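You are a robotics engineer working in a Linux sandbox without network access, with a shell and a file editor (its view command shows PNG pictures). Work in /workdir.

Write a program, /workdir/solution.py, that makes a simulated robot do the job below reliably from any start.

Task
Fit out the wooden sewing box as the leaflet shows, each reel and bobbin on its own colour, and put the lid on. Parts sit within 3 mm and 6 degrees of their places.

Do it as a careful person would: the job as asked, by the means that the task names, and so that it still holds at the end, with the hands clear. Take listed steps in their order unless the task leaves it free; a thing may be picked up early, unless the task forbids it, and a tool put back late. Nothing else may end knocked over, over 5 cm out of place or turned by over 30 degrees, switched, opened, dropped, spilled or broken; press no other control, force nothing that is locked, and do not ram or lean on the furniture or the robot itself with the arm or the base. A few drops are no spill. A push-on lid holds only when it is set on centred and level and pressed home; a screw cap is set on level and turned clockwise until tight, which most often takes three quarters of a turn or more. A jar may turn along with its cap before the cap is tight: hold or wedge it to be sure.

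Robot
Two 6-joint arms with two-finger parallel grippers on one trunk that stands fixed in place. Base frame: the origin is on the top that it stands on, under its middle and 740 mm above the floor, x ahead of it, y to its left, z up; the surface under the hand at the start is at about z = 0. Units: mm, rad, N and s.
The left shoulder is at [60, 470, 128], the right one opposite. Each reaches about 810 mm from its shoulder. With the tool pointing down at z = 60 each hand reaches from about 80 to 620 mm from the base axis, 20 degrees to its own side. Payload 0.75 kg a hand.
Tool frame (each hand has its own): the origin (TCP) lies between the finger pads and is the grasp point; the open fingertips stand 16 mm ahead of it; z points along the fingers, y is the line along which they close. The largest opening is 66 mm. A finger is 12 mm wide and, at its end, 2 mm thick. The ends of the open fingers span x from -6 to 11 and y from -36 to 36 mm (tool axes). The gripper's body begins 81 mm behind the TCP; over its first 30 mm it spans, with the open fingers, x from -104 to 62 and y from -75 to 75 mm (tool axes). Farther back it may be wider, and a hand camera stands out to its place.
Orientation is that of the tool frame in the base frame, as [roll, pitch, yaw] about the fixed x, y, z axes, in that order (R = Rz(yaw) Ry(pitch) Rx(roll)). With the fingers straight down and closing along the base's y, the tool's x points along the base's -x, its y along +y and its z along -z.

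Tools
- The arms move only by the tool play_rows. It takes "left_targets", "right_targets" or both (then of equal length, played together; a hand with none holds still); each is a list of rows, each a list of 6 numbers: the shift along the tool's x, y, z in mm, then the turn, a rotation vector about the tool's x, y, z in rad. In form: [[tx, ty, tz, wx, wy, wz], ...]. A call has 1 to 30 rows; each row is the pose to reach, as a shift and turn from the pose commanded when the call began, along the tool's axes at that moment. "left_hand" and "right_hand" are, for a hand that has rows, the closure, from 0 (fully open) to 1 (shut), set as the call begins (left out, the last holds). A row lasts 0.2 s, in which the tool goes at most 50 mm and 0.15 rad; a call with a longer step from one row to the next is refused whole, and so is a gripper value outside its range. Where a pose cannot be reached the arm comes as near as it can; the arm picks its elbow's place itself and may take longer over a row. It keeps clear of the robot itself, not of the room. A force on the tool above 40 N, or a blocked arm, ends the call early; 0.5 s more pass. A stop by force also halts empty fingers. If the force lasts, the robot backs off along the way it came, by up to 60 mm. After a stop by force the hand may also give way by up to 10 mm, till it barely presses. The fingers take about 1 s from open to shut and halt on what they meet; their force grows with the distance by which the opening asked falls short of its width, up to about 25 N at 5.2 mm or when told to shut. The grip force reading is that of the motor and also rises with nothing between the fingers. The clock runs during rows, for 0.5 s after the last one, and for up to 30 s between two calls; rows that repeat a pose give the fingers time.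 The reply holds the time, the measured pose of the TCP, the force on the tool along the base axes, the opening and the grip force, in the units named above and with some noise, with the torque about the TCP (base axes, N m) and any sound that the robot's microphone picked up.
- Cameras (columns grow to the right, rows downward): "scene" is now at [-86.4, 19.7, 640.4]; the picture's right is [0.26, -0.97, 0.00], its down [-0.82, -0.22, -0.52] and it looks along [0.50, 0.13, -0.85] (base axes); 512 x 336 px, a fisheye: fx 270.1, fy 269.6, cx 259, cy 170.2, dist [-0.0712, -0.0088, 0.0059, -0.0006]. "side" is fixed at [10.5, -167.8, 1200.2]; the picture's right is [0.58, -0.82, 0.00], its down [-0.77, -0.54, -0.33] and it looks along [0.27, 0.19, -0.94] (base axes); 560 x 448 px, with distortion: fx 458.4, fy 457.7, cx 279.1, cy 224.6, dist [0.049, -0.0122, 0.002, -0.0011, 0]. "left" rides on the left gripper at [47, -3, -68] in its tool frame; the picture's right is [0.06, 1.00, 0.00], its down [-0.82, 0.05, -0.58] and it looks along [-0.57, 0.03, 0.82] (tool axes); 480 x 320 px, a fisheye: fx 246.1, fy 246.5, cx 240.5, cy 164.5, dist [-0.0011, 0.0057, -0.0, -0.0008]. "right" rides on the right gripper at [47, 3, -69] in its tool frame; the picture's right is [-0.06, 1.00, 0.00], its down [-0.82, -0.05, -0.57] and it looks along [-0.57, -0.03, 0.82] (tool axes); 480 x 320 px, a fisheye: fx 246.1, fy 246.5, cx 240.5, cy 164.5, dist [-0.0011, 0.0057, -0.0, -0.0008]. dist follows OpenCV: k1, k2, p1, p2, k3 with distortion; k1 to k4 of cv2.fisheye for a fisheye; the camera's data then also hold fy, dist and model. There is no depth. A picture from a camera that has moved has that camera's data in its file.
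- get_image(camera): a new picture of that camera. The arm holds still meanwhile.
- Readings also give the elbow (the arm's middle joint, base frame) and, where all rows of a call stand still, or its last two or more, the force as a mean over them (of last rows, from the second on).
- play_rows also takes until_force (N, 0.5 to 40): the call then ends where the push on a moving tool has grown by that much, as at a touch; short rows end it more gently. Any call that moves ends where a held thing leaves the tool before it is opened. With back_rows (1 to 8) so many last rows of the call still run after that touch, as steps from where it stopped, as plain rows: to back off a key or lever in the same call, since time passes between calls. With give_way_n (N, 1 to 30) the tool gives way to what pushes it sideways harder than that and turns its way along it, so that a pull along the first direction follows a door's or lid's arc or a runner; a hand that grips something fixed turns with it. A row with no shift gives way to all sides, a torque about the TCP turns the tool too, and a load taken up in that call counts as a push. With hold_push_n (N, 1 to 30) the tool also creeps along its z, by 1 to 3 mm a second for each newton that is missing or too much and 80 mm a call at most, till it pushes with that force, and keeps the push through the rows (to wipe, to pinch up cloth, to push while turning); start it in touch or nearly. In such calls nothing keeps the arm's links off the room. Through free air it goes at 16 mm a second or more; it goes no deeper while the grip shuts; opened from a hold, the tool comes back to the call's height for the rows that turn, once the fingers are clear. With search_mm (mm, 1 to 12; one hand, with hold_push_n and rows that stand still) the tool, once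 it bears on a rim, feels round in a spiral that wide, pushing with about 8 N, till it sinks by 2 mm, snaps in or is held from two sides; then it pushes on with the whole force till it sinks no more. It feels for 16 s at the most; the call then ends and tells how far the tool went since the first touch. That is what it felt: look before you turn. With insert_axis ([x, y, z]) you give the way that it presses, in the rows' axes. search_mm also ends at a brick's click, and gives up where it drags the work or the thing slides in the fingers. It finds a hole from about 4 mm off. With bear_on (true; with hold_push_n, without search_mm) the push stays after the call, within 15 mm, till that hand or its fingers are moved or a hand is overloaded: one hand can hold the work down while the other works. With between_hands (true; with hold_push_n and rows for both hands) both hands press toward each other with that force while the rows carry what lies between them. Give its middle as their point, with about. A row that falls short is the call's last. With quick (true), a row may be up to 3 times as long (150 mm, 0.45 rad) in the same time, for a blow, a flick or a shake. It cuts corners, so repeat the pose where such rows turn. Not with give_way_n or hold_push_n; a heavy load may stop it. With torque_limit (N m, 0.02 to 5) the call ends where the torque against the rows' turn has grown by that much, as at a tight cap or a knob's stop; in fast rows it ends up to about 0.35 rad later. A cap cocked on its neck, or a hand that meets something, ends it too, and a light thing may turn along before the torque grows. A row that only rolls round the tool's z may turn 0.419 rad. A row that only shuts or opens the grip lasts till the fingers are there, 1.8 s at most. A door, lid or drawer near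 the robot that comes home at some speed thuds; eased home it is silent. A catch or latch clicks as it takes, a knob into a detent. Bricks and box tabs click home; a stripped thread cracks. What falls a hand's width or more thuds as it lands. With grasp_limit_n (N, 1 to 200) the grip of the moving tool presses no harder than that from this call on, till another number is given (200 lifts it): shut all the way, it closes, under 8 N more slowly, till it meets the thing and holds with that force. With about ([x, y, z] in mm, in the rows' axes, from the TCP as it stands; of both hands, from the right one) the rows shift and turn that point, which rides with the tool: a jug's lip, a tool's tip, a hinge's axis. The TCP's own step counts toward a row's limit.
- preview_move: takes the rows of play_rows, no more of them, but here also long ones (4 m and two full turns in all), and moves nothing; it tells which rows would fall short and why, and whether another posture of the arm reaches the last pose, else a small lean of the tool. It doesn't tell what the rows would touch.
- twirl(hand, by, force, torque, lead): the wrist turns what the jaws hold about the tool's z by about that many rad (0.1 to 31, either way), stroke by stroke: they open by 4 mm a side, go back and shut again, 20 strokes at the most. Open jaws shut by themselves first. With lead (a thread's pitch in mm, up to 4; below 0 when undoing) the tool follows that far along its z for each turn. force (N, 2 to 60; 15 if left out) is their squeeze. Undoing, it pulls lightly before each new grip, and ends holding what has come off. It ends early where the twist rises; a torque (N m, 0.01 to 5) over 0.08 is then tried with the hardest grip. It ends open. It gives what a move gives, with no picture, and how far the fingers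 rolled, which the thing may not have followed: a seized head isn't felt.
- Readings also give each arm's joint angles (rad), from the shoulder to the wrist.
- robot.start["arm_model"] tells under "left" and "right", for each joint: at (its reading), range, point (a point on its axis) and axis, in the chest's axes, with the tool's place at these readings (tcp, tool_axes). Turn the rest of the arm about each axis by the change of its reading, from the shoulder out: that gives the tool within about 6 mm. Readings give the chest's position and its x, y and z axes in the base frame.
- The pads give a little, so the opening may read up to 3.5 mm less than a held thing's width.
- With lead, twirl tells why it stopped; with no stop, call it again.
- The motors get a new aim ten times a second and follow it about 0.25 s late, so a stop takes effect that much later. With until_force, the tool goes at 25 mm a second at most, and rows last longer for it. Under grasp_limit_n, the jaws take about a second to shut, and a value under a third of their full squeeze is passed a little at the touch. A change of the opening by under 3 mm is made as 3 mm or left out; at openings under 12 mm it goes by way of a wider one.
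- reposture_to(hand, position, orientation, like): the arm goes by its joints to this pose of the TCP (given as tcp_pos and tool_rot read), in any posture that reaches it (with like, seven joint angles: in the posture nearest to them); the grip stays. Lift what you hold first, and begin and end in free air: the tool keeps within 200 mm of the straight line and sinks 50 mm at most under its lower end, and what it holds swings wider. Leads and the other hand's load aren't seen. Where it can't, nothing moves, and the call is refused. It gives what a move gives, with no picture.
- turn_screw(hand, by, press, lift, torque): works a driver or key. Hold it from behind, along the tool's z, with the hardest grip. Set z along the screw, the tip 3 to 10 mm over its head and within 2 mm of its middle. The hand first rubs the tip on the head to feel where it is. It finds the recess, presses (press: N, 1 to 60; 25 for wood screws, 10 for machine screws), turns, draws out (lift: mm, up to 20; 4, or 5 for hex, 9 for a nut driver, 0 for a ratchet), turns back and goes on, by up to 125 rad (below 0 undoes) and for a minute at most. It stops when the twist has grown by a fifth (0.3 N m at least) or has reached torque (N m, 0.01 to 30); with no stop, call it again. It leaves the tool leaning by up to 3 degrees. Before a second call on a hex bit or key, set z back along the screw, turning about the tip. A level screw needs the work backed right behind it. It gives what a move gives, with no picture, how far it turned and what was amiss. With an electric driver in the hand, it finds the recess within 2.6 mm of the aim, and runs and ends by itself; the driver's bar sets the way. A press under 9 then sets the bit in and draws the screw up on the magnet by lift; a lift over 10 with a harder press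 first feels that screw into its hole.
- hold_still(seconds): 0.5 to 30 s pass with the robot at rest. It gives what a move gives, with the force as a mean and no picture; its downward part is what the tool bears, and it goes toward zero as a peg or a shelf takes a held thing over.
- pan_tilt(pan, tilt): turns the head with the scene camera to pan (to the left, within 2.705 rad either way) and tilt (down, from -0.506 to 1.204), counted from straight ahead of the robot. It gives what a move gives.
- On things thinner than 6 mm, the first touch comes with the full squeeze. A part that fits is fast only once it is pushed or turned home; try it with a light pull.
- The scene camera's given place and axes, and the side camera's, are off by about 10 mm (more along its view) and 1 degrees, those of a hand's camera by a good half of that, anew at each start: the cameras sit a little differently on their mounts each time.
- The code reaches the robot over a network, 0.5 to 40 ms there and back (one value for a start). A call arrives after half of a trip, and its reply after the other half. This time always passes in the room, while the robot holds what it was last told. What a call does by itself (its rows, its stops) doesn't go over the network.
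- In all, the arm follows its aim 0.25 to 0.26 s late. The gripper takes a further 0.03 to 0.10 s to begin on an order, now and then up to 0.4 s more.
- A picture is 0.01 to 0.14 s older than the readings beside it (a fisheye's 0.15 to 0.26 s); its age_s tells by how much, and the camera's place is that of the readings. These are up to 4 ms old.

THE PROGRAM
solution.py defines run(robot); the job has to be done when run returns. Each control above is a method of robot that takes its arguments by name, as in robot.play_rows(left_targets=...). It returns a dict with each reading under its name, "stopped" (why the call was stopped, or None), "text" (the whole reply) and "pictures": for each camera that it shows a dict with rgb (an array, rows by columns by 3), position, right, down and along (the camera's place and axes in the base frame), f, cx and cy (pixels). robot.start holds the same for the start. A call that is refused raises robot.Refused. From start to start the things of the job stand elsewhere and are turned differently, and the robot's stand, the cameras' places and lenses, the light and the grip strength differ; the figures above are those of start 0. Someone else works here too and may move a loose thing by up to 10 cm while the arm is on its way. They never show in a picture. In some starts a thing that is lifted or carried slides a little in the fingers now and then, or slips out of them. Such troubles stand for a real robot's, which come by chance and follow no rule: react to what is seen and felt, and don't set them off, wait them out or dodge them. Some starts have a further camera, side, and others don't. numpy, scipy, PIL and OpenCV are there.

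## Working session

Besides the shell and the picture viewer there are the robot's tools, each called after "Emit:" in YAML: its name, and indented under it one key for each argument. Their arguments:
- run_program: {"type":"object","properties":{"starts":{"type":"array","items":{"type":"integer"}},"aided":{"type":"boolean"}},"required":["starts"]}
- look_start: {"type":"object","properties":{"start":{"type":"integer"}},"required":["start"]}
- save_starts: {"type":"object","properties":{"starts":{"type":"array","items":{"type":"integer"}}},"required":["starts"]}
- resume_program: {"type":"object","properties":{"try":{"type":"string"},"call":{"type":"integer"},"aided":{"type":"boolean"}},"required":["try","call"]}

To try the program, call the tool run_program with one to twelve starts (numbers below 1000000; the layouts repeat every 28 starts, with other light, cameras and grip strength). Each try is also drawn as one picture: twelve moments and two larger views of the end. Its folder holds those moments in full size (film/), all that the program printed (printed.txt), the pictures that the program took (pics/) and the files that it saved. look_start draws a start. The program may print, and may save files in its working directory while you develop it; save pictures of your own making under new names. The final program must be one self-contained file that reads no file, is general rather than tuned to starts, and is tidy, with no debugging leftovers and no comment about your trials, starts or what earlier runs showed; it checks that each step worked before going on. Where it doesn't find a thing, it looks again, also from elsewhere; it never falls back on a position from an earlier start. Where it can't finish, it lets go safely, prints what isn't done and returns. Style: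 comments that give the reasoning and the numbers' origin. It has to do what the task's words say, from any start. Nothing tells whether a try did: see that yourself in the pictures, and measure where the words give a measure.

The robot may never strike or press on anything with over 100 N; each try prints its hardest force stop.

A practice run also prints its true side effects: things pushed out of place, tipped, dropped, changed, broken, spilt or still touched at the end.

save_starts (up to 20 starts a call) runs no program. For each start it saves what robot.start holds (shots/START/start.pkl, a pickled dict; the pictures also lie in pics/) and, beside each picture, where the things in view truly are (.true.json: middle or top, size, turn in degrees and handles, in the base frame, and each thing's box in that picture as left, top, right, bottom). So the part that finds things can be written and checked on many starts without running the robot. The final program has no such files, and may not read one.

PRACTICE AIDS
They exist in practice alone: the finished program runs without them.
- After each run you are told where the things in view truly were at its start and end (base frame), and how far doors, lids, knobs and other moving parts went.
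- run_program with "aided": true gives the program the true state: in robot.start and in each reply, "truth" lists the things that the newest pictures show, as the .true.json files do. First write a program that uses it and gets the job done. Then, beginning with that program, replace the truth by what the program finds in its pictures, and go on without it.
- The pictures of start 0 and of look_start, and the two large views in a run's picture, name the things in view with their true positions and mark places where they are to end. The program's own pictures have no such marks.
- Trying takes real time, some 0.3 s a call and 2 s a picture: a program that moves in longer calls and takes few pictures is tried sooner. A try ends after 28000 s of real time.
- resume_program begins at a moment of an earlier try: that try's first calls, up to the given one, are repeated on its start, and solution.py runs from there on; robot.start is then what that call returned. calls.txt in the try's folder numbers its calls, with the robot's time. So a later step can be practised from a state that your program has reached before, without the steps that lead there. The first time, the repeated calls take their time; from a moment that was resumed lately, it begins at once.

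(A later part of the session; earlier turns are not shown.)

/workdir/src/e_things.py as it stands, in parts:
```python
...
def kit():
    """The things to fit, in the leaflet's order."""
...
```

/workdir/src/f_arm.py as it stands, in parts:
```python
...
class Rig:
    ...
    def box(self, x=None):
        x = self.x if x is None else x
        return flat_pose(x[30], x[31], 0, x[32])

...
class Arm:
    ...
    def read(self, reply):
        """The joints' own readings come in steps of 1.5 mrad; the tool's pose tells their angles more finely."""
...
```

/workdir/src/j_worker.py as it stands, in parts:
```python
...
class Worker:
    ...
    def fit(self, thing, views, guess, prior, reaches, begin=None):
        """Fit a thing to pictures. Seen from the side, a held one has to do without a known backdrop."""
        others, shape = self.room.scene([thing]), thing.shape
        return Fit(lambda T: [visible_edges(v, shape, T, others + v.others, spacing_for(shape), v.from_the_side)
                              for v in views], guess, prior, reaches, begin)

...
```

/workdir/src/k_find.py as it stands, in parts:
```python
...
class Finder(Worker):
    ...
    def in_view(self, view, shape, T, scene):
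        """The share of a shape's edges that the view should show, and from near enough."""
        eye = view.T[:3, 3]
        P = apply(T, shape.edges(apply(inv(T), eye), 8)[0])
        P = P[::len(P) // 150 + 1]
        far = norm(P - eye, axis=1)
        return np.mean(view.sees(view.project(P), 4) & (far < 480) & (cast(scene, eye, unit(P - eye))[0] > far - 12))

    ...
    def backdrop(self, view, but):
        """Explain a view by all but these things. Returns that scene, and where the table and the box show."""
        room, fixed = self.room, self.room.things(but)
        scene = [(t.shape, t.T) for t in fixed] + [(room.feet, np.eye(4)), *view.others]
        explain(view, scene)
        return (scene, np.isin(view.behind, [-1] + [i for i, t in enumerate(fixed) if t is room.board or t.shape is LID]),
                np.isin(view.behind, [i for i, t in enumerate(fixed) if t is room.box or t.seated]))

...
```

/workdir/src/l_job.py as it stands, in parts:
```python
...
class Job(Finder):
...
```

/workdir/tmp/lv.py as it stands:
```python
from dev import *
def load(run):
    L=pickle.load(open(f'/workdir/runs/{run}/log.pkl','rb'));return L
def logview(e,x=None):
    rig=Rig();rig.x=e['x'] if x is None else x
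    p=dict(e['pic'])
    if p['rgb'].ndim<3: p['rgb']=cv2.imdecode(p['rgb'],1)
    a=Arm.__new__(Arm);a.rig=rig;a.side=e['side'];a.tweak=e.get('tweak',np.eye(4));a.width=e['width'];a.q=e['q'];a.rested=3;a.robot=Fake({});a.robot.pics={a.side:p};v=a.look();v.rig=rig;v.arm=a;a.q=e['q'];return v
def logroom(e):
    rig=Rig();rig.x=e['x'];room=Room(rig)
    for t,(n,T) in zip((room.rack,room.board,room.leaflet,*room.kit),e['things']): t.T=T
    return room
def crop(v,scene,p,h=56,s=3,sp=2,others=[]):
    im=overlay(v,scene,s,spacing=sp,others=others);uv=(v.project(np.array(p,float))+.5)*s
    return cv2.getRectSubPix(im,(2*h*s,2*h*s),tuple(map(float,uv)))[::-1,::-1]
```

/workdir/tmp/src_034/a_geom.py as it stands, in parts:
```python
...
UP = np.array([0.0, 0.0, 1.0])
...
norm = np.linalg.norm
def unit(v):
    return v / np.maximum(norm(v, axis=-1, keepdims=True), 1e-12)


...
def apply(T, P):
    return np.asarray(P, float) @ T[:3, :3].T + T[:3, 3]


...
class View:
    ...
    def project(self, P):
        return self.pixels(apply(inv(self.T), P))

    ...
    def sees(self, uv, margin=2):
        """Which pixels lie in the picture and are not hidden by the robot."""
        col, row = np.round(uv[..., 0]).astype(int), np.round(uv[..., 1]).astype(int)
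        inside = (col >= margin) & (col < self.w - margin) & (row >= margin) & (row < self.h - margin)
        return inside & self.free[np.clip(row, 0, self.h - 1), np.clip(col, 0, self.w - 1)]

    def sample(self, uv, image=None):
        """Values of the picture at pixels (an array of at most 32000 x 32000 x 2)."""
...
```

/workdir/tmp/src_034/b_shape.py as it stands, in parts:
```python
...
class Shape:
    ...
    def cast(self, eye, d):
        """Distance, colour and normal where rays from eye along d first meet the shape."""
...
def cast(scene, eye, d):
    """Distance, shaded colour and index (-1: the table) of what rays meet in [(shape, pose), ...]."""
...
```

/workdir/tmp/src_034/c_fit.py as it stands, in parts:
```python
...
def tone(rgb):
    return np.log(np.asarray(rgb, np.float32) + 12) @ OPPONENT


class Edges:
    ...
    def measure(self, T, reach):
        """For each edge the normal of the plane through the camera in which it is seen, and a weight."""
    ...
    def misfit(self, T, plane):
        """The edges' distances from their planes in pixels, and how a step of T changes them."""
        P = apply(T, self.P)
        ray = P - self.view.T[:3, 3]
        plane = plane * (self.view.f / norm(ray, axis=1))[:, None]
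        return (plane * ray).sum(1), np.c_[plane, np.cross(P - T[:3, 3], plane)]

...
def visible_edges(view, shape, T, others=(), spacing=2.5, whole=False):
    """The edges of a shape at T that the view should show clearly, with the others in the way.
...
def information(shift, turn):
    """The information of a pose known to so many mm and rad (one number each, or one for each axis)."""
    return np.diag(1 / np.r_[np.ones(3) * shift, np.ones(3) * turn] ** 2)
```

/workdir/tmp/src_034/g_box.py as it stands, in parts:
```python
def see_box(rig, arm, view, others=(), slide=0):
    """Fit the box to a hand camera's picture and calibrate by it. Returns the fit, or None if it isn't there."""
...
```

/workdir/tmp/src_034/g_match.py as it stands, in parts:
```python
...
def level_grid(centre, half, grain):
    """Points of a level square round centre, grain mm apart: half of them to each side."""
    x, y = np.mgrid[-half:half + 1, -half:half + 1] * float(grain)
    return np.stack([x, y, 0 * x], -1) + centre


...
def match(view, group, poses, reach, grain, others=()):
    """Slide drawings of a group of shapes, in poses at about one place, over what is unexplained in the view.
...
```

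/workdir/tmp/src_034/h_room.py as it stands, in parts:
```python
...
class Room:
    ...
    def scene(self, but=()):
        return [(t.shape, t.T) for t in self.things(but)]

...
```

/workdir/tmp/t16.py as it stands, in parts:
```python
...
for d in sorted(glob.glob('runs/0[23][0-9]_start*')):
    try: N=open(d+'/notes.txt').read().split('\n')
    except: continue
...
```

View /workdir/tmp/o.png

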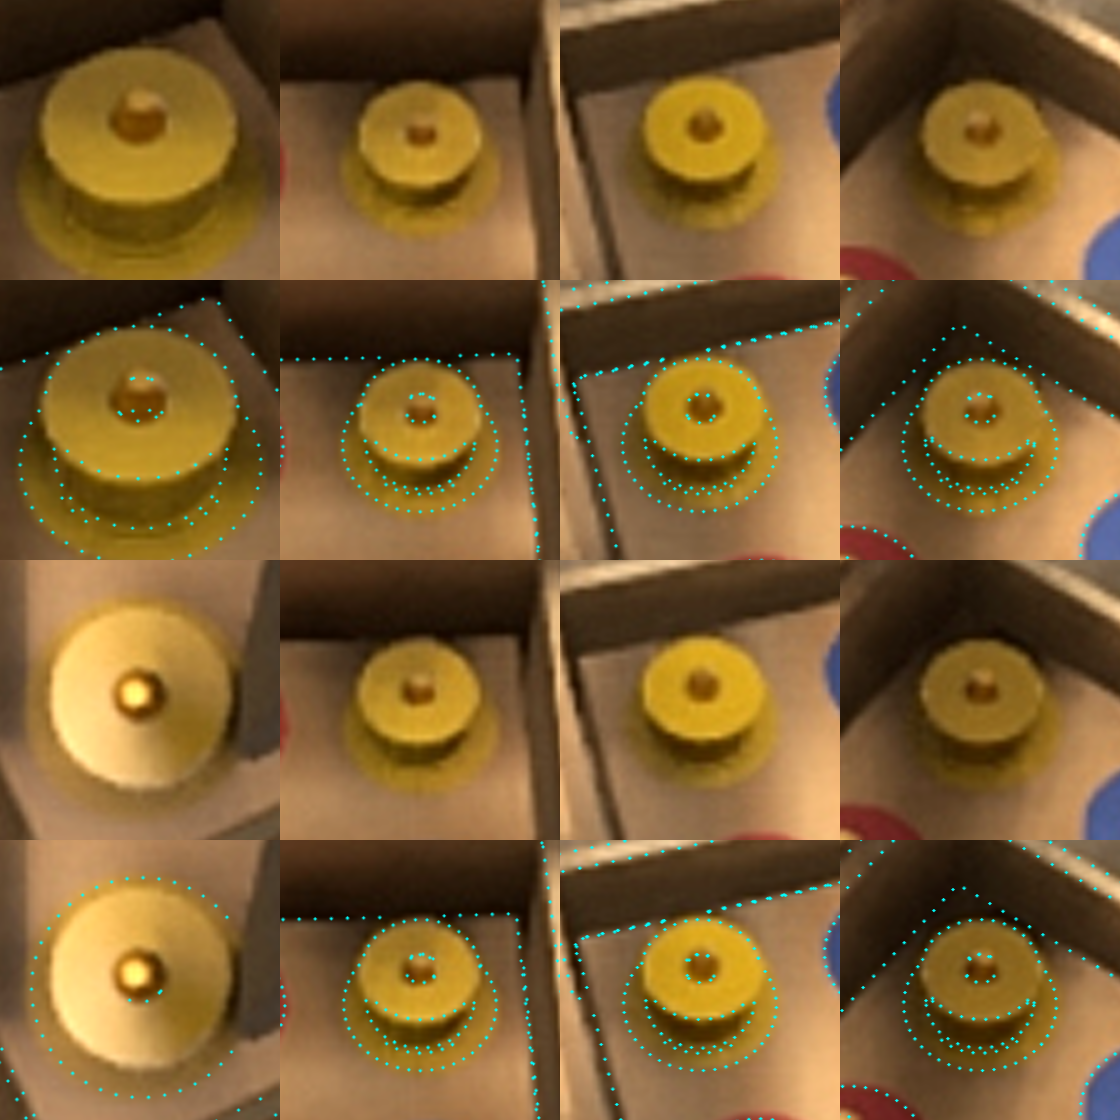

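```bash
cd /workdir; cat src/c_fit.py; cat src/g_box.py; sed -n '/^def cast/,$p' src/b_shape.py | head -90; cat tmp/ml.py
```

```text
# ----------------------------------------------------------------------------------------------
# Fitting a shape's edges to a picture
# ----------------------------------------------------------------------------------------------
# Brightness and two colour differences of log RGB. Shadows change only the first, so it counts less.
OPPONENT = np.array([[0.2, 0.2, 0.2], [0.9, -0.9, 0.0], [0.45, 0.45, -0.9]]).T


def tone(rgb):
    return np.log(np.asarray(rgb, np.float32) + 12) @ OPPONENT


class Edges:
    """Points P with tangents D on a thing's edges, and the change of tone expected across each.

    Across those marked either_way the change may also go the other way; where none is given, any clear
    change will do. That goes for all edges of a shiny thing, which mirrors what is round it."""

    def __init__(self, view, P, D, change, either_way=False, shiny=False):
        self.view, self.P, self.D, self.change, self.shiny = view, P, D, change, shiny
        self.either_way, self.vague = np.zeros(len(P), bool) | either_way, ~change.any(1)

    def __len__(self):
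        return len(self.P)

    def where(self, T):
        uv = self.view.project(apply(T, self.P))
        along = unit(self.view.project(apply(T, self.P + 0.1 * self.D)) - uv)
        return uv, along, along[:, ::-1] * (1, -1)

    def profiles(self, T, reach):
        """Every half pixel across each edge: how fast the picture changes, and how well that suits."""
        uv, along, across = self.where(T)
        s = np.arange(-reach - 1.0, reach + 1.1, 0.5)
        line = uv[:, None] + across[:, None] * s[None, :, None]
        rgb = sum(self.view.sample(line + k * along[:, None]) for k in (-1.0, 0.0, 1.0)) / 3
        slope = rgb[:, 2:] - rgb[:, :-2]
        change = (slope / (rgb[:, 1:-1] + 12)) @ OPPONENT
        likeness = (unit(change) * unit(self.change)[:, None]).sum(2)
        likeness[self.either_way] = np.abs(likeness[self.either_way])
        # The edge lies where the plain values change fastest; the logarithm's peak is off to the dark side.
        strength = norm((slope / (rgb.mean(1, keepdims=True) + 12)) @ OPPONENT, axis=2)
        clear = np.minimum(1, norm(change, axis=2) / (0.1 * norm(self.change, axis=1) + 1e-6)[:, None])
        good = np.clip((likeness - 0.3) / 0.5, 0, 1) * clear
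        good[self.vague] = np.clip(norm(change[self.vague], axis=2) / 0.04 - 0.4, 0, 1)
        if self.shiny:
            # Less the slope of its surroundings (2.5 px), a soft shadow leaves nothing.
            change = np.float32(change[..., 0])
            strength = np.abs(change - cv2.GaussianBlur(change, (0, 1), 5, sigmaY=0.01)) * 2
            good = np.clip(strength / 0.015 - 0.4, 0, 1)
        return s[1:-1], strength, good * self.view.sees(line[:, 1:-1])

    def measure(self, T, reach):
        """For each edge the normal of the plane through the camera in which it is seen, and a weight."""
        s, strength, good = self.profiles(T, reach)
        inner = strength[:, 1:-1]
        peak = (inner >= strength[:, :-2]) & (inner > strength[:, 2:])
        score = peak * good[:, 1:-1] * np.sqrt(inner) * np.exp(-0.5 * (s[1:-1] / reach) ** 2)
        k, i, found = score.argmax(1) + 1, np.arange(len(self)), score.max(1) > 0
        a, b, c = strength[i, k - 1], strength[i, k], strength[i, k + 1]
        offset = s[k] + 0.25 * (a - c) / np.minimum(a - 2 * b + c, -1e-9) * found
        uv, along, across = self.where(T)
        uv = uv + across * offset[:, None]
        plane = unit(np.cross(self.view.rays(uv), self.view.rays(uv + along)))
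        return plane @ self.view.T[:3, :3].T, found * good[i, k] ** 2

    def misfit(self, T, plane):
        """The edges' distances from their planes in pixels, and how a step of T changes them."""
        P = apply(T, self.P)
        ray = P - self.view.T[:3, 3]
        plane = plane * (self.view.f / norm(ray, axis=1))[:, None]
        return (plane * ray).sum(1), np.c_[plane, np.cross(P - T[:3, 3], plane)]

    def suits(self, T, reach, moves):
        """How well the edges suit the picture after each of many moves of their pixels (moves x edges x 2)."""
        s, strength, good = self.profiles(T, reach)
        good = cv2.GaussianBlur((good * np.minimum(strength / 0.1, 1)).astype(np.float32), (0, 1), 2.5, sigmaY=0.01)
        k = np.round((np.einsum("mei,ei->me", moves, self.where(T)[2]) - s[0]) * 2).astype(int)
        return good[np.arange(len(self)), np.clip(k, 0, len(s) - 1)].mean(1)

    def slid(self, T, reach, turns=(0.0,)):
        """T after the slide and turn across the picture, within reach pixels, that suits the edges best."""
        uv, grid = self.where(T)[0], np.arange(-reach, reach + 0.1, 1.5, np.float32)
        slides, best = np.stack(np.meshgrid(grid, grid), -1).reshape(-1, 1, 2), (-1, None)
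        for turn in turns:
            moves = slides + np.float32(turn * (uv - uv.mean(0))[:, ::-1] * (1, -1))
            score = self.suits(T, 1.5 * reach, moves)
            best = max(best, (score.max(), moves[score.argmax()]), key=lambda b: b[0])
        R = Rotation.align_vectors(self.view.rays(uv + best[1]), self.view.rays(uv))[0].as_matrix()
        return self.view.T @ pose(R=R) @ inv(self.view.T) @ T


def visible_edges(view, shape, T, others=(), spacing=2.5, whole=False):
    """The edges of a shape at T that the view should show clearly, with the others in the way.

    With whole, all of its outline counts, whatever lies behind it."""
    eye, to_camera = view.T[:3, 3], inv(view.T) @ T
    P, D = shape.edges(apply(inv(T), eye), spacing)
    Q = apply(to_camera, P)
    uv = view.pixels(Q)
    along = view.pixels(apply(to_camera, P + 0.1 * D)) - uv
    # An edge seen nearly end on (under 0.2 of its full size) has no clear direction.
    keep = view.sees(uv, 3) & (norm(along, axis=1) > 0.02 * view.f / norm(Q, axis=1))
    P, D, Q, uv, across = P[keep], D[keep], Q[keep], uv[keep], unit(along[keep])[:, ::-1] * (1, -1)
    scene = [(shape, T), *others]
    keep = cast(scene, eye, unit(Q) @ view.T[:3, :3].T)[0] > norm(Q, axis=1) - 0.7
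    P, D, uv, across = P[keep], D[keep], uv[keep], across[keep]
    sides = np.vstack([uv + k * across for k in (-1.6, -0.4, 0.4, 1.6)])
    _, colour, which = cast(scene, eye, view.rays(sides) @ view.T[:3, :3].T)
    colour, own = tone(colour).reshape(4, -1, 3), which.reshape(4, -1)[1:3] == 0
    change, outline = colour[2] - colour[1], own[0] != own[1]
    # Another edge within 1.6 px would pull this one aside; a change under 0.1 is lost in the grain.
    crowding = norm(colour[0] - colour[1], axis=1) + norm(colour[3] - colour[2], axis=1)
    keep = own.any(0) & (norm(change, axis=1) > 0.1) & (crowding < 0.6 * norm(change, axis=1))
    if whole or shape.shiny:
        keep, change[outline] = keep | outline, 0
    keep &= view.sees(uv + 3 * across) & view.sees(uv - 3 * across)
    return Edges(view, P[keep], D[keep], change[keep], outline[keep] & shape.dull, shape.shiny)


class Fit:
    """The pose T at which a thing's edges suit the pictures best.

    edges_at(T) lists the Edges in each picture, prior is the information (6 x 6) that the first
    guess carries, and each reach is one round that seeks the edges within so many pixels.
    The result holds the pictures' own information, the number of edges and the share that was met."""

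    def __init__(self, edges_at, guess, prior, reaches=(6, 3, 2), begin=None):
        self.T, self.info, self.count, self.share = guess if begin is None else begin, np.zeros((6, 6)), 0, 0.0
        for reach in reaches:
            seen = [(e, *e.measure(self.T, reach)) for e in edges_at(self.T) if len(e)]
            if not seen:
                self.info, self.count, self.share = np.zeros((6, 6)), 0, 0.0
                return
            good = np.concatenate([w for _, _, w in seen])
            for _ in range(5):
                r, J = (np.concatenate(a) for a in zip(*(e.misfit(self.T, plane) for e, plane, _ in seen)))
                # Cauchy weights. Neighbours share their errors, so each edge counts as good to 1 px only.
                w = good / (1 + (4 * r / reach) ** 2)
                self.info = J.T * w @ J
                pull = J.T @ (w * r) + prior @ gap(self.T, guess)
                self.T = step(self.T, -np.linalg.solve(self.info + prior, pull))
            self.count, self.share = len(r), np.mean((good > 0.3) & (np.abs(r) < 1))


def information(shift, turn):
    """The information of a pose known to so many mm and rad (one number each, or one for each axis)."""
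    return np.diag(1 / np.r_[np.ones(3) * shift, np.ones(3) * turn] ** 2)


def see_box(rig, arm, view, others=(), slide=0):
    """Fit the box to a hand camera's picture and calibrate by it. Returns the fit, or None if it isn't there."""
    view.T, guess = rig.camera(arm.side, view.q), rig.box()
    seen = inv(view.T) @ guess

    def misfit(x):
        return gap(rig.camera(arm.side, view.q, x) @ seen, rig.box(x))

    # What the calibration can't explain: 0.3 mm and 1 mrad at the camera.
    lever = np.eye(6)
    lever[:3, 3:] = -skew(guess[:3, 3] - view.T[:3, 3])
    play = lever @ np.linalg.inv(information(0.3, 0.001)) @ lever.T
    J = rig.slope(misfit, rig.x)[1]
    prior = np.linalg.inv(J @ rig.P @ J.T + play + np.linalg.inv(information((3, 3, 0.1), (1e-4, 1e-4, 0.02))))
    fit = Fit(lambda T: [visible_edges(view, BOX, T, others)], guess, prior, (4, 2))
    if slide or fit.count > 150 and fit.share < 0.62:
        # In a posture that the calibration hasn't met, the box may show some 15 px off.
        edges, turns = visible_edges(view, BOX, guess, others, 5), np.arange(-5, 6) * 0.015 if slide else (-0.015, 0, 0.015)
        if len(edges) > 50:
            fit = max(fit, Fit(lambda T: [visible_edges(view, BOX, T, others)], guess, prior, (10, 6, 3, 2),
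                               edges.slid(guess, slide or 16, turns)), key=lambda f: f.share)
    if fit.count < 150 or fit.share < 0.55:
        return None
    seen, noise = inv(view.T) @ fit.T, np.linalg.inv(fit.info + information(50, 0.2)) + play
    rig.loosen_box(0.1)
    fit.surprise = rig.surprise(misfit, noise)
    if fit.surprise > 25:
        rig.loosen_box(10)
    rig.learn(misfit, noise)
    view.box_seen = seen
    anchor(rig, arm, view)
    return fit


def anchor(rig, arm, view):
    """Near the box, the picture tells better where the hand is than the calibration does."""
    if view.box_seen is not None:
        view.T = rig.box() @ inv(view.box_seen)
        arm.tweak = view.T @ inv(rig.camera(arm.side, view.q))


def cast(scene, eye, d):
    """Distance, shaded colour and index (-1: the table) of what rays meet in [(shape, pose), ...]."""
    best = np.where(d[:, 2] < -1e-3, -eye[2] / np.minimum(d[:, 2], -1e-3), 1e4)
    colour, which = np.tile(np.array(TABLE, float), (len(d), 1)), np.full(len(d), -1)
    for i, (shape, T) in enumerate(scene):
        middle, radius = shape.ball()
        to_middle = apply(T, middle) - eye
        near = np.flatnonzero(to_middle @ to_middle - (d @ to_middle) ** 2 < radius ** 2)
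        if len(near):
            t, look, normal = shape.cast(apply(inv(T), eye), d[near] @ T[:3, :3])
            hit = t < best[near]
            facing_up = np.clip(normal[hit] @ T[2, :3], 0, 1)[:, None]
            colour[near[hit]] = look[hit, :3] * (look[hit, 3:] + (1 - look[hit, 3:]) * facing_up)
            best[near[hit]], which[near[hit]] = t[hit], i
    return best, colour, which


# replay measure_load with helper: entries i (holder), i+1 (helper)
exec(open('tmp/lv.py').read())
def setup(L,i):
    e,h=L[i],L[i+1]
    job=Job.__new__(Job);job.rig=Rig();job.rig.x=h['x'].copy();job.rig.P*=0.01;job.room=logroom(e);job.room.rig=job.rig
    for t,s in zip(job.room.kit,e['seated']): t.seated=s
    k=[t.name for t in job.room.kit].index(e['held'])
    if e['held']=='short divider' and e['seated'][1]: k=2
    th=job.room.kit[k];views=[]
    for a in (e,h):
        v=logview(dict(a,tweak=np.eye(4)),job.rig.x);v.arm.rig=job.rig
        v.others=[]
        if a is h: v.others=[arm_figure(e['side'],tool,e['q'],e['width'])]
        v.box_fit=see_box(job.rig,v.arm,v,job.room.scene([job.room.box])+v.others)
        if a is e: tool=v.T@inv(job.rig.mount(e['side']));th.T=tool@e['hold']
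        views.append(v)
    for v in views: anchor(job.rig,v.arm,v)
    views[1].from_the_side=True
    tool=views[0].T@inv(job.rig.mount(e['side']))
    return job,th,views,tool,tool@between_pads(e['hold']) if th.shape.flat else tool@e['hold']
if __name__=='__main__':
    L=load('034_start98')['log']
    job,th,views,tool,guess=setup(L,59)
    seat=job.rig.box()@th.seat
    print('guess',(inv(seat)@guess)[:3,3])
    g=job.swung(th,views[1],tool,guess);print('swung',(inv(seat)@g)[:3,3])
    others=job.room.scene([th])+views[1].others
    ed=visible_edges(views[1],th.shape,guess,others,1.5,True);a=np.abs(ed.D[:,0])<0.5;print(len(ed),a.sum(),ed.vague[a].sum())
    ed=Edges(views[1],ed.P[a],ed.D[a],ed.change[a])
    xs=np.arange(-6,6.1,0.75);poses=np.array([shifted(guess,guess[:3,0]*x) for x in xs])
    print(np.c_[xs,100*ed.suits(guess,70,views[1].project(placed(poses,ed.P))-ed.where(guess)[0])].T)
    print(np.unique(ed.P[:,:2].round(1),axis=0,return_counts=True))
    f=job.fit(th,views,g,in_axes(tool,information((1.5,0.4,1.5),(0.006,0.02,0.006))),(4,3,2));print('fit',(inv(seat)@f.T)[:3,3],f.share)
    v=views[1];im=big(v.rgb,4);dots(im,v.project(apply(guess,ed.P)),4)
    uv=v.project(apply(guess,(0,0,22)))*4
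    save('tmp/o.png',cv2.getRectSubPix(im,(900,420),tuple(map(float,uv)))[::-1,::-1])
```

```bash
cd /workdir; cat > tmp/t17.py <<'E'
exec(open('tmp/lv.py').read())
L=load('036_start96')['log']
rows=[]
for j in (120,121,122,123):
    e=L[j];room=logroom(e)
    for t,s in zip(room.kit,e['seated']): t.seated=s
    v=logview(e);th=room.kit[7];th.seated=True
    v.others=[];room.rig.P*=0.01
    see_box(room.rig,v.arm,v,room.scene([room.box]))
    seat=room.rig.box()@th.seat
    ed=visible_edges(v,th.shape,seat,room.scene([th]),1.3)
    pl,w=ed.measure(seat,2);r=ed.misfit(seat,pl)[0]
    im=big(v.rgb,10);uv=v.project(apply(seat,ed.P))
    for p,ww,rr in zip(uv,w,r):
        cv2.circle(im,tuple(np.round((p+.5)*10).astype(int)),2,(0,255,0) if ww>.3 and abs(rr)<1 else (0,0,255) if ww>.3 else (255,0,0),-1)
    c=(v.project(apply(seat,UP*8))+.5)*10
    rows.append(cv2.getRectSubPix(im,(500,500),tuple(map(float,c)))[::-1,::-1])
    print(j,len(ed),np.unique(np.c_[norm(ed.P[:,:2],axis=1),ed.P[:,2]].round(1),axis=0,return_counts=True))
    if j==121: print(np.c_[ed.P,ed.change,w,r].round(2)[::4])
cv2.imwrite('tmp/o.png',np.vstack([np.hstack(rows[:2]),np.hstack(rows[2:])])[...,::-1])
E
./py tmp/t17.py
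```

```text
120 88 (array([[ 2.9, 12. ],
       [ 9.6,  1. ],
       [ 9.6,  1.7],
       [ 9.6,  3.1],
       [ 9.6,  4.6],
       [ 9.7,  1. ],
       [10.1, 12. ],
       [10.2,  0. ],
       [10.2,  1. ],
       [10.2, 12. ]]), array([ 8, 20,  2,  2,  2,  2,  1,  9,  2, 40]))
121 83 (array([[ 2.9, 12. ],
       [ 9.6,  1. ],
       [ 9.6,  1.7],
       [ 9.7,  1. ],
       [10.1, 12. ],
       [10.2,  0. ],
       [10.2, 12. ]]), array([ 9, 20,  2,  2,  1, 12, 37]))
[[  1.81   2.27  12.    -0.23   0.1    0.01   0.43   1.78]
 [ -2.61  -1.26  12.    -0.42   0.09  -0.07   0.17   0.39]
 [  1.81  -2.27  12.    -0.42   0.09  -0.07   0.19   0.03]
 [  9.41   3.81  12.    -0.08  -0.02   0.61   1.    -0.94]
 [  6.33   7.94  12.    -0.08  -0.02   0.61   0.    -1.99]
 [  1.62  10.02  12.    -0.08  -0.02   0.61   0.    -2.  ]
 [ -3.51   9.53  12.    -0.08  -0.02   0.61   0.    -2.  ]
 [ -7.73   6.58  12.    -0.08  -0.02   0.61   1.     1.59]
 [ -9.96   1.94  12.    -0.08  -0.02   0.61   1.     1.15]
 [ -4.69  -9.    12.     0.26   0.01   0.08   0.03  -0.57]
 [  0.33 -10.14  12.     0.26   0.01   0.08   0.26  -0.49]
 [  5.26  -8.68  12.     0.26   0.01   0.08   0.11  -0.3 ]
 [ -9.29  -2.6    1.    -0.26  -0.01  -0.08   0.    -1.99]
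 [ -6.59  -7.05   1.    -0.26  -0.01  -0.08   0.    -1.99]
 [ -1.96  -9.45   1.    -0.26  -0.01  -0.08   0.2    1.04]
 [  3.23  -9.09   1.    -0.26  -0.01  -0.08   0.29   0.96]
 [  7.49  -6.09   1.    -0.26  -0.01  -0.08   0.06   0.78]
 [  9.56  -1.31   1.    -0.26  -0.01  -0.08   0.    -1.99]
 [ -3.51  -9.53   0.    -0.46  -0.02  -0.17   0.    -2.  ]
 [  1.62 -10.02   0.    -0.46  -0.02  -0.17   0.27   2.07]
 [  6.33  -7.94   0.    -0.46  -0.02  -0.17   0.1    1.59]]
122 86 (array([[ 2.9, 12. ],
       [ 9.6,  1. ],
       [ 9.6,  1.7],
       [ 9.7,  1. ],
       [10.2,  0. ],
       [10.2, 11. ],
       [10.2, 12. ]]), array([ 9, 19,  2,  3, 12,  2, 39]))
123 85 (array([[ 2.9, 12. ],
       [ 9.6,  1. ],
       [ 9.6,  1.7],
       [ 9.7,  1. ],
       [10.1, 12. ],
       [10.2,  0. ],
       [10.2, 11. ],
       [10.2, 12. ]]), array([ 9, 20,  2,  2,  1, 12,  1, 38]))
```

View /workdir/tmp/o.png

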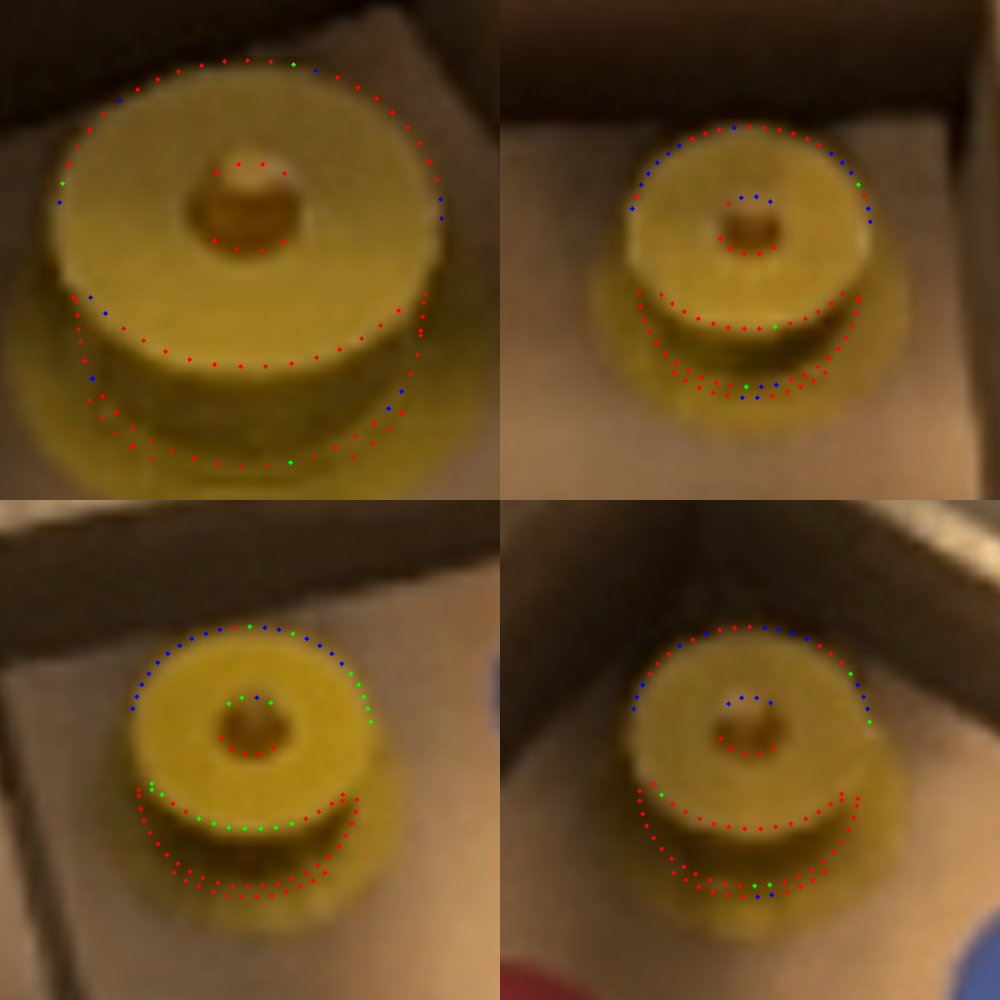

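```bash
cd /workdir; nproc; cat > tmp/t18.py <<'E'
exec(open('tmp/lv.py').read())
import sys,glob,multiprocessing as mp
def one(r):
    L=load(r)['log'];out=[]
    N=open('runs/'+r+'/notes.txt').read().split('\n')
    idx=sorted({int(l.split()[0])-1 for l in N if ' sits ' in l and 'divider' not in l and 'lid' not in l})
    for j in idx:
        e=L[j]
        if e['held']: continue
        job=Job.__new__(Job);job.room=room=logroom(e);job.rig=room.rig;job.rig.P*=0.01
        for t,s in zip(room.kit,e['seated']): t.seated=s
        v=logview(dict(e,tweak=np.eye(4)));v.others=[];v.arm.rig=job.rig
        if see_box(room.rig,v.arm,v,room.scene([room.box])) is None: continue
        for k,th in enumerate(room.kit):
            if not th.shape.round or (j+k)%2: continue
            tr=[t for t in e['truth'] or [] if t['name'].replace(' cotton','').replace(' plastic','').replace('round ','').replace('silver ','')==th.name]
            seat=room.rig.box()@th.seat;mid=apply(seat,UP*th.shape.height/2)
            there=bool(tr) and norm(np.array(tr[0]['centre'])-mid)<8
            if there!=th.seated: continue
            if job.in_view(v,th.shape,seat,room.scene([th]))<0.2: continue
            ex=job.fit(th,[v],seat,information(0.3,0.005),(3,2))
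            sc=job.backdrop(v,[th])[0]
            m=match(v,[(th.shape,np.eye(4))],[seat],3,max(th.shape.width/20,1),sc)
            out.append((r,j,th.name,there,ex.count,ex.share,m[0][0] if m else 0,job.in_view(v,th.shape,seat,room.scene([th]))))
    return out
R=[d[5:] for d in sorted(glob.glob('runs/036_start*'))]
with mp.Pool(4) as p: res=sum(p.map(one,R),[])
pickle.dump(res,open('tmp/t18.pkl','wb'))
for n in sorted({r[2] for r in res}):
    for th in (True,False):
        a=np.array([r[5:7] for r in res if r[2]==n and r[3]==th and r[4]>15])
        if len(a): print('%15s'%n,th,len(a),'exact',np.percentile(a[:,0],[0,5,50,95,100]).round(2).tolist(),'match',np.percentile(a[:,1],[0,5,50,95,100]).round(2).tolist())
E
time ./py tmp/t18.py
```

```text
2
    blue bobbin True 48 exact [0.48, 0.53, 0.72, 0.85, 0.87] match [0.06, 0.17, 0.81, 0.89, 0.9]
    blue bobbin False 29 exact [0.02, 0.03, 0.17, 0.3, 0.44] match [-0.11, 0.01, 0.14, 0.26, 0.28]
      blue reel True 70 exact [0.56, 0.6, 0.76, 0.85, 0.87] match [0.28, 0.45, 0.86, 0.92, 0.93]
      blue reel False 7 exact [0.04, 0.04, 0.07, 0.13, 0.15] match [0.0, 0.01, 0.05, 0.21, 0.23]
   green bobbin True 51 exact [0.6, 0.63, 0.81, 0.92, 0.99] match [0.46, 0.61, 0.77, 0.82, 0.83]
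   green bobbin False 26 exact [0.05, 0.1, 0.16, 0.32, 0.64] match [-0.04, -0.03, 0.09, 0.21, 0.28]
     green reel True 87 exact [0.41, 0.57, 0.71, 0.88, 0.95] match [0.4, 0.59, 0.83, 0.9, 0.91]
     green reel False 5 exact [0.04, 0.04, 0.06, 0.1, 0.1] match [-0.08, -0.08, -0.05, -0.03, -0.03]
    needle case True 32 exact [0.29, 0.31, 0.61, 0.89, 0.94] match [-0.07, 0.28, 0.6, 0.71, 0.75]
    needle case False 27 exact [0.03, 0.04, 0.14, 0.38, 0.42] match [-0.14, -0.04, 0.14, 0.31, 0.37]
     pincushion True 15 exact [0.35, 0.38, 0.61, 0.76, 0.85] match [0.16, 0.28, 0.78, 0.85, 0.88]
     pincushion False 46 exact [0.0, 0.0, 0.07, 0.16, 0.29] match [-0.11, -0.1, -0.06, 0.05, 0.09]
     red bobbin True 47 exact [0.42, 0.45, 0.58, 0.79, 0.85] match [0.19, 0.39, 0.72, 0.82, 0.84]
     red bobbin False 38 exact [0.03, 0.05, 0.09, 0.28, 0.34] match [-0.01, 0.04, 0.24, 0.42, 0.47]
       red reel True 38 exact [0.57, 0.62, 0.76, 0.91, 0.94] match [0.27, 0.4, 0.89, 0.92, 0.93]
       red reel False 7 exact [0.06, 0.06, 0.12, 0.24, 0.25] match [0.16, 0.2, 0.37, 0.46, 0.47]
   tape measure True 44 exact [0.38, 0.52, 0.83, 0.95, 0.98] match [0.28, 0.41, 0.76, 0.84, 0.86]
   tape measure False 27 exact [0.04, 0.06, 0.09, 0.17, 0.24] match [0.04, 0.06, 0.13, 0.19, 0.21]
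        thimble True 32 exact [0.46, 0.55, 0.77, 0.92, 0.98] match [0.52, 0.54, 0.65, 0.71, 0.78]
        thimble False 33 exact [0.29, 0.37, 0.57, 0.81, 0.89] match [-0.03, 0.01, 0.15, 0.3, 0.36]
  yellow bobbin True 69 exact [0.05, 0.08, 0.33, 0.58, 0.68] match [0.1, 0.39, 0.62, 0.76, 0.8]
  yellow bobbin False 13 exact [0.02, 0.03, 0.07, 0.13, 0.15] match [-0.12, -0.1, -0.04, 0.21, 0.22]
    yellow reel True 82 exact [0.48, 0.51, 0.71, 0.84, 0.88] match [0.36, 0.52, 0.87, 0.92, 0.94]
real	0m46.853s
user	1m18.181s
sys	0m12.853s
```

```bash
cd /workdir; cat > tmp/t19.py <<'E'
import pickle,numpy as np
res=pickle.load(open('tmp/t18.pkl','rb'))
print('true low');
for r in sorted([r for r in res if r[3] and r[6]<0.48],key=lambda r:r[2]): print(r[0][4:],r[1],r[2],r[4],np.round(r[5:],2))
print('false high')
for r in [r for r in res if not r[3] and r[6]>0.33]: print(r[0][4:],r[1],r[2],r[4],np.round(r[5:],2))
print([ (r[1],round(r[5],2),round(r[6],2)) for r in res if r[0]=='036_start96' and r[2]=='yellow bobbin' and r[3]])
E
python3 tmp/t19.py; sed -n '/^def match(/,/^def /p' src/g_match.py
```

```text
true low
start100 179 blue bobbin 15 [0.6  0.09 0.22]
start112 167 blue bobbin 12 [0.67 0.04 0.21]
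start116 157 blue bobbin 36 [0.69 0.25 0.35]
start4 167 blue bobbin 22 [0.68 0.06 0.21]
start96 301 blue bobbin 24 [0.83 0.13 0.29]
start96 311 blue bobbin 31 [0.81 0.13 0.25]
start107 137 blue reel 99 [0.56 0.33 0.4 ]
start114 167 blue reel 49 [0.71 0.31 0.24]
start116 105 blue reel 153 [0.58 0.28 0.46]
start98 125 blue reel 147 [0.61 0.29 0.46]
start100 122 green bobbin 3 [0.67 0.38 0.68]
start115 156 green bobbin 38 [0.87 0.46 0.46]
start116 124 green bobbin 0 [0.   0.22 0.85]
start116 130 green bobbin 0 [0.   0.26 0.76]
start4 140 green bobbin 4 [1.   0.29 0.96]
start98 146 green bobbin 0 [0.   0.24 0.88]
start98 152 green bobbin 0 [0.   0.31 0.7 ]
start111 140 green reel 86 [0.59 0.4  0.45]
start112 114 green reel 90 [0.68 0.45 0.41]
start112 160 green reel 34 [0.41 0.43 0.21]
start111 156 needle case 25 [ 0.84 -0.07  0.5 ]
start114 152 needle case 28 [0.93 0.1  1.  ]
start96 302 needle case 69 [0.86 0.43 0.84]
start100 182 pincushion 47 [0.85 0.16 0.21]
start113 254 pincushion 72 [0.68 0.33 0.31]
start4 178 pincushion 93 [0.53 0.43 0.43]
start96 322 pincushion 79 [0.39 0.33 0.36]
start100 182 red bobbin 54 [0.65 0.43 0.99]
start112 144 red bobbin 17 [0.53 0.19 0.21]
start112 170 red bobbin 58 [0.48 0.37 0.99]
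start96 288 red bobbin 64 [0.5  0.32 0.99]
start98 200 red bobbin 5 [0.6  0.28 0.97]
start111 172 red reel 37 [0.76 0.4  0.35]
start115 200 red reel 34 [0.65 0.27 0.25]
start4 168 red reel 16 [0.75 0.39 0.22]
start100 163 tape measure 56 [0.38 0.42 0.39]
start115 183 tape measure 24 [0.5  0.34 0.26]
start116 147 tape measure 45 [0.8  0.43 0.29]
start4 157 tape measure 37 [0.84 0.4  0.3 ]
start98 173 tape measure 27 [0.78 0.28 0.2 ]
start98 183 tape measure 41 [0.83 0.45 0.36]
start100 181 yellow bobbin 4 [0.5  0.35 0.97]
start111 121 yellow bobbin 53 [0.43 0.21 0.97]
start111 127 yellow bobbin 68 [0.41 0.44 0.99]
start112 159 yellow bobbin 18 [0.33 0.1  0.21]
start112 169 yellow bobbin 4 [0.   0.33 0.97]
start113 185 yellow bobbin 78 [0.13 0.48 1.  ]
start113 187 yellow bobbin 80 [0.25 0.4  1.  ]
start113 255 yellow bobbin 77 [0.13 0.48 1.  ]
start114 117 yellow bobbin 64 [0.33 0.39 0.68]
start4 175 yellow bobbin 36 [0.19 0.28 0.29]
start96 121 yellow bobbin 83 [0.08 0.46 0.97]
start96 123 yellow bobbin 85 [0.11 0.39 1.  ]
start96 133 yellow bobbin 83 [0.1  0.45 0.97]
start96 135 yellow bobbin 84 [0.05 0.45 1.  ]
start96 319 yellow bobbin 70 [0.13 0.48 0.79]
start96 321 yellow bobbin 68 [0.22 0.48 1.  ]
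start98 131 yellow bobbin 59 [0.41 0.48 0.97]
start100 183 yellow reel 60 [0.8  0.43 0.28]
start114 111 yellow reel 28 [0.68 0.36 0.32]
start114 117 yellow reel 52 [0.5  0.36 0.35]
false high
start107 92 red reel 152 [0.2  0.37 0.95]
start107 143 blue bobbin 13 [0.46 0.53 0.96]
start113 157 thimble 59 [0.54 0.36 0.54]
start113 186 red bobbin 56 [0.34 0.47 0.97]
start115 88 red reel 143 [0.24 0.4  0.95]
start115 125 blue bobbin 10 [0.6  0.35 0.95]
start116 118 red bobbin 71 [0.04 0.41 1.  ]
start116 124 red bobbin 61 [0.1  0.33 0.99]
start4 92 red reel 161 [0.06 0.46 0.96]
start4 120 needle case 74 [0.38 0.37 0.85]
start4 126 red bobbin 78 [0.06 0.39 1.  ]
start96 92 red reel 144 [0.07 0.47 0.96]
start96 134 red bobbin 68 [0.16 0.35 0.99]
start96 266 red bobbin 63 [0.24 0.33 0.97]
start96 272 red bobbin 81 [0.05 0.33 1.  ]
start98 96 red reel 113 [0.25 0.36 0.78]
start98 131 blue bobbin 8 [1.   0.34 0.88]
start98 134 red bobbin 61 [0.31 0.47 0.97]
start98 146 red bobbin 47 [0.28 0.34 0.97]
[(121, np.float64(0.08), np.float32(0.46)), (123, np.float64(0.11), np.float32(0.39)), (133, np.float64(0.1), np.float32(0.45)), (135, np.float64(0.05), np.float32(0.45)), (265, np.float64(0.08), np.float32(0.49)), (281, np.float64(0.4), np.float32(0.62)), (311, np.float64(0.25), np.float32(0.66)), (319, np.float64(0.13), np.float32(0.48)), (321, np.float64(0.22), np.float32(0.48)), (323, np.float64(0.22), np.float32(0.61))]
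def match(view, group, poses, reach, grain, others=()):
    """Slide drawings of a group of shapes, in poses at about one place, over what is unexplained in the view.

    Both are laid on a level through the group's middle, where a shift of the thing is one of its picture.
    Returns the best correlation and pose within reach mm for each, the best first."""
    scenes = [[(shape, T @ place) for shape, place in group] for T in poses]
    eye, found, play = view.T[:3, 3], [], int(reach / grain)
    middle, radius, top = extent(sum(scenes, []))
    slant = norm((middle - eye)[:2]) / max(eye[2] - top, 30)
    half = int((radius + min(slant * (top - middle[2]), radius)) / grain) + 3
    size, rays = (2 * half + 1,) * 2, unit(level_grid(middle, half, grain).reshape(-1, 3) - eye)
    far, backdrop, _ = cast(others, eye, rays)
    uv = view.project(level_grid(middle, half + play, grain))
    seen = view.sample(uv, view.rest) * view.sees(uv)[..., None].astype(np.float32)
    layers = [np.ascontiguousarray(a) for a in (*seen.transpose(2, 0, 1), (seen ** 2).sum(2))]
    for T, scene in zip(poses, scenes):
        near, colour, which = cast(scene, eye, rays)
        own = ((which >= 0) & (near < far)).reshape(size)
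        if own.sum() < 20:
            continue
        drawn = (tone(colour) - tone(backdrop)).reshape(*size, 3) * own[..., None]
        drawn = cv2.GaussianBlur(drawn.astype(np.float32), (0, 0), 0.7)
        # The thing and a seam of three points round it count; what lies farther off may be anything.
        mask = cv2.dilate(own.astype(np.float32), cv2.getStructuringElement(cv2.MORPH_ELLIPSE, (7, 7)))
        drawn = (drawn - drawn[mask > 0].mean(0)) * mask[..., None]
        sums = [cv2.matchTemplate(a, mask, cv2.TM_CCORR) for a in layers]
        spread, own_spread = sums[3] - (sums[0] ** 2 + sums[1] ** 2 + sums[2] ** 2) / mask.sum(), (drawn ** 2).sum()
        # A picture with less than 0.7 of the drawing's contrast is not made up for.
        score = cv2.matchTemplate(seen, drawn, cv2.TM_CCORR) / np.sqrt(own_spread * np.maximum(spread, own_spread / 2))
        i, j = np.unravel_index(score.argmax(), score.shape)
        found.append((score[i, j], shifted(T, np.array([i - play, j - play, 0]) * grain)))
    return sorted(found, key=lambda f: -f[0])


def sharp_edges(view):
```

```bash
cd /workdir; sed -n '/^def explain/,/^def /p' src/g_match.py; python3 - <<'E'
s=open('tmp/t18.py').read()
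s=s.replace("def one(r):",'''def fills(view,shape,T,scene):
    eye=view.T[:3,3]
    P=level_grid(apply(T,UP*shape.height/2),24,max(shape.width,shape.height)/24).reshape(-1,3)
    rays,uv=unit(P-eye),view.project(P)
    drawn=(tone(cast([(shape,T),*scene],eye,rays)[1])-tone(cast(scene,eye,rays)[1]))
    own=drawn.any(1).reshape(49,49)
    mask=(cv2.dilate(own.astype(np.uint8),np.ones((5,5))).ravel()>0)&view.sees(uv)
    if mask.sum()<10: return 0,1e-9,0,1e-9
    seen=view.sample(uv,view.rest)[mask];drawn=drawn[mask]
    d2=drawn-drawn.mean(0)
    return (seen*drawn).sum(),(drawn**2).sum()+1e-9,(seen*d2).sum(),(d2**2).sum()+1e-9
def one(r):''')
s=s.replace("room.scene([th]))))\n    return","room.scene([th])),*fills(v,th.shape,seat,sc)))\n    return")
s=s[:s.index("for n in sorted")]+'''for n in sorted({r[2] for r in res}):
    for th in (True,False):
        a=np.array([(r[8]/r[9],r[10]/r[11]) for r in res if r[2]==n and r[3]==th and r[4]>15])
        if len(a): print('%15s'%n,th,len(a),'raw',np.percentile(a[:,0],[0,5,50,95,100]).round(2).tolist(),'demeaned',np.percentile(a[:,1],[0,5,50,95,100]).round(2).tolist())
'''
open('tmp/t18.py','w').write(s)
E
time ./py tmp/t18.py
```

```text
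def explain(view, scene):
    """Draw a scene as the view should show it, at half size, and keep the tones that it leaves unexplained."""
    uv = np.stack(np.mgrid[0.5:view.h:2, 0.5:view.w:2][::-1], -1)
    shown = view.sees(uv, 0)
    colour, view.behind = np.tile(np.float32(TABLE), (*shown.shape, 1)), np.full(shown.shape, -2)
    _, colour[shown], view.behind[shown] = cast(scene, view.T[:3, 3], view.rays(uv[shown]) @ view.T[:3, :3].T)
    view.drawn = tone(cv2.resize(cv2.GaussianBlur(colour, (0, 0), 0.5), (view.w, view.h))).astype(np.float32)
    rest = tone(view.smooth).astype(np.float32) - view.drawn
    # The bare table, where there is some within reach, tells the brightness and the colour cast.
    P = view.on_level(uv, 0)
    bare = (view.behind == -1) & (P[..., 0] > 0) & (P[..., 0] < 680) & (np.abs(P[..., 1] - 30) < 520)
    view.rest = (rest - np.median(rest[::2, ::2][bare if bare.sum() > 500 else shown], axis=0)) * view.free[..., None]
    view.behind = view.behind.repeat(2, 0).repeat(2, 1)


def match(view, group, poses, reach, grain, others=()):
    blue bobbin True 48 raw [0.44, 0.63, 0.87, 1.07, 1.45] demeaned [0.51, 0.52, 0.66, 0.81, 0.84]
    blue bobbin False 29 raw [-0.01, 0.04, 0.13, 0.21, 0.24] demeaned [-0.1, -0.03, 0.07, 0.13, 0.16]
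      blue reel True 70 raw [0.25, 0.59, 0.82, 0.95, 0.98] demeaned [0.14, 0.52, 0.8, 0.95, 0.99]
      blue reel False 7 raw [-0.1, -0.07, 0.05, 0.11, 0.12] demeaned [-0.06, -0.04, 0.02, 0.09, 0.09]
   green bobbin True 51 raw [0.42, 0.65, 0.86, 1.14, 1.18] demeaned [0.46, 0.5, 0.66, 0.82, 0.83]
   green bobbin False 26 raw [-0.03, 0.02, 0.14, 0.29, 0.32] demeaned [-0.17, -0.1, 0.03, 0.09, 0.13]
     green reel True 87 raw [0.55, 0.72, 0.87, 1.0, 1.02] demeaned [0.55, 0.6, 0.79, 0.92, 0.98]
     green reel False 5 raw [-0.06, -0.06, -0.04, -0.02, -0.01] demeaned [-0.07, -0.07, -0.04, -0.02, -0.02]
    needle case True 32 raw [0.36, 0.97, 1.1, 1.41, 1.5] demeaned [-0.18, 0.17, 0.51, 0.73, 0.74]
    needle case False 27 raw [0.01, 0.14, 0.4, 0.91, 1.13] demeaned [-0.08, -0.07, 0.05, 0.18, 0.33]
     pincushion True 15 raw [0.73, 0.76, 0.87, 0.91, 0.95] demeaned [0.61, 0.62, 0.68, 0.71, 0.73]
     pincushion False 46 raw [-0.02, -0.0, 0.04, 0.13, 0.23] demeaned [-0.12, -0.08, -0.04, -0.0, 0.03]
     red bobbin True 47 raw [0.29, 0.66, 0.93, 1.13, 1.16] demeaned [0.46, 0.48, 0.59, 0.81, 0.83]
     red bobbin False 38 raw [0.03, 0.08, 0.18, 0.44, 0.45] demeaned [-0.06, -0.03, 0.13, 0.24, 0.26]
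       red reel True 38 raw [0.74, 0.84, 0.95, 1.05, 1.07] demeaned [0.64, 0.72, 0.84, 0.95, 0.96]
       red reel False 7 raw [0.13, 0.14, 0.19, 0.22, 0.23] demeaned [0.09, 0.11, 0.2, 0.28, 0.3]
   tape measure True 44 raw [0.37, 0.49, 0.72, 0.82, 0.85] demeaned [0.54, 0.63, 0.78, 0.99, 1.02]
   tape measure False 27 raw [-0.15, -0.09, -0.0, 0.08, 0.15] demeaned [-0.04, -0.01, 0.03, 0.14, 0.15]
        thimble True 32 raw [0.24, 0.33, 0.5, 0.66, 0.78] demeaned [0.42, 0.46, 0.58, 0.72, 0.84]
        thimble False 33 raw [-0.47, -0.42, -0.13, 0.1, 0.2] demeaned [-0.35, -0.12, 0.05, 0.17, 0.22]
  yellow bobbin True 69 raw [0.04, 0.56, 0.8, 1.18, 1.37] demeaned [0.32, 0.37, 0.56, 0.8, 0.9]
  yellow bobbin False 13 raw [0.06, 0.07, 0.11, 0.32, 0.33] demeaned [-0.1, -0.09, -0.05, 0.14, 0.2]
    yellow reel True 82 raw [0.58, 0.65, 0.92, 1.08, 1.13] demeaned [0.53, 0.6, 0.89, 0.99, 1.05]
real	0m50.414s
user	1m24.546s
sys	0m11.525s
```

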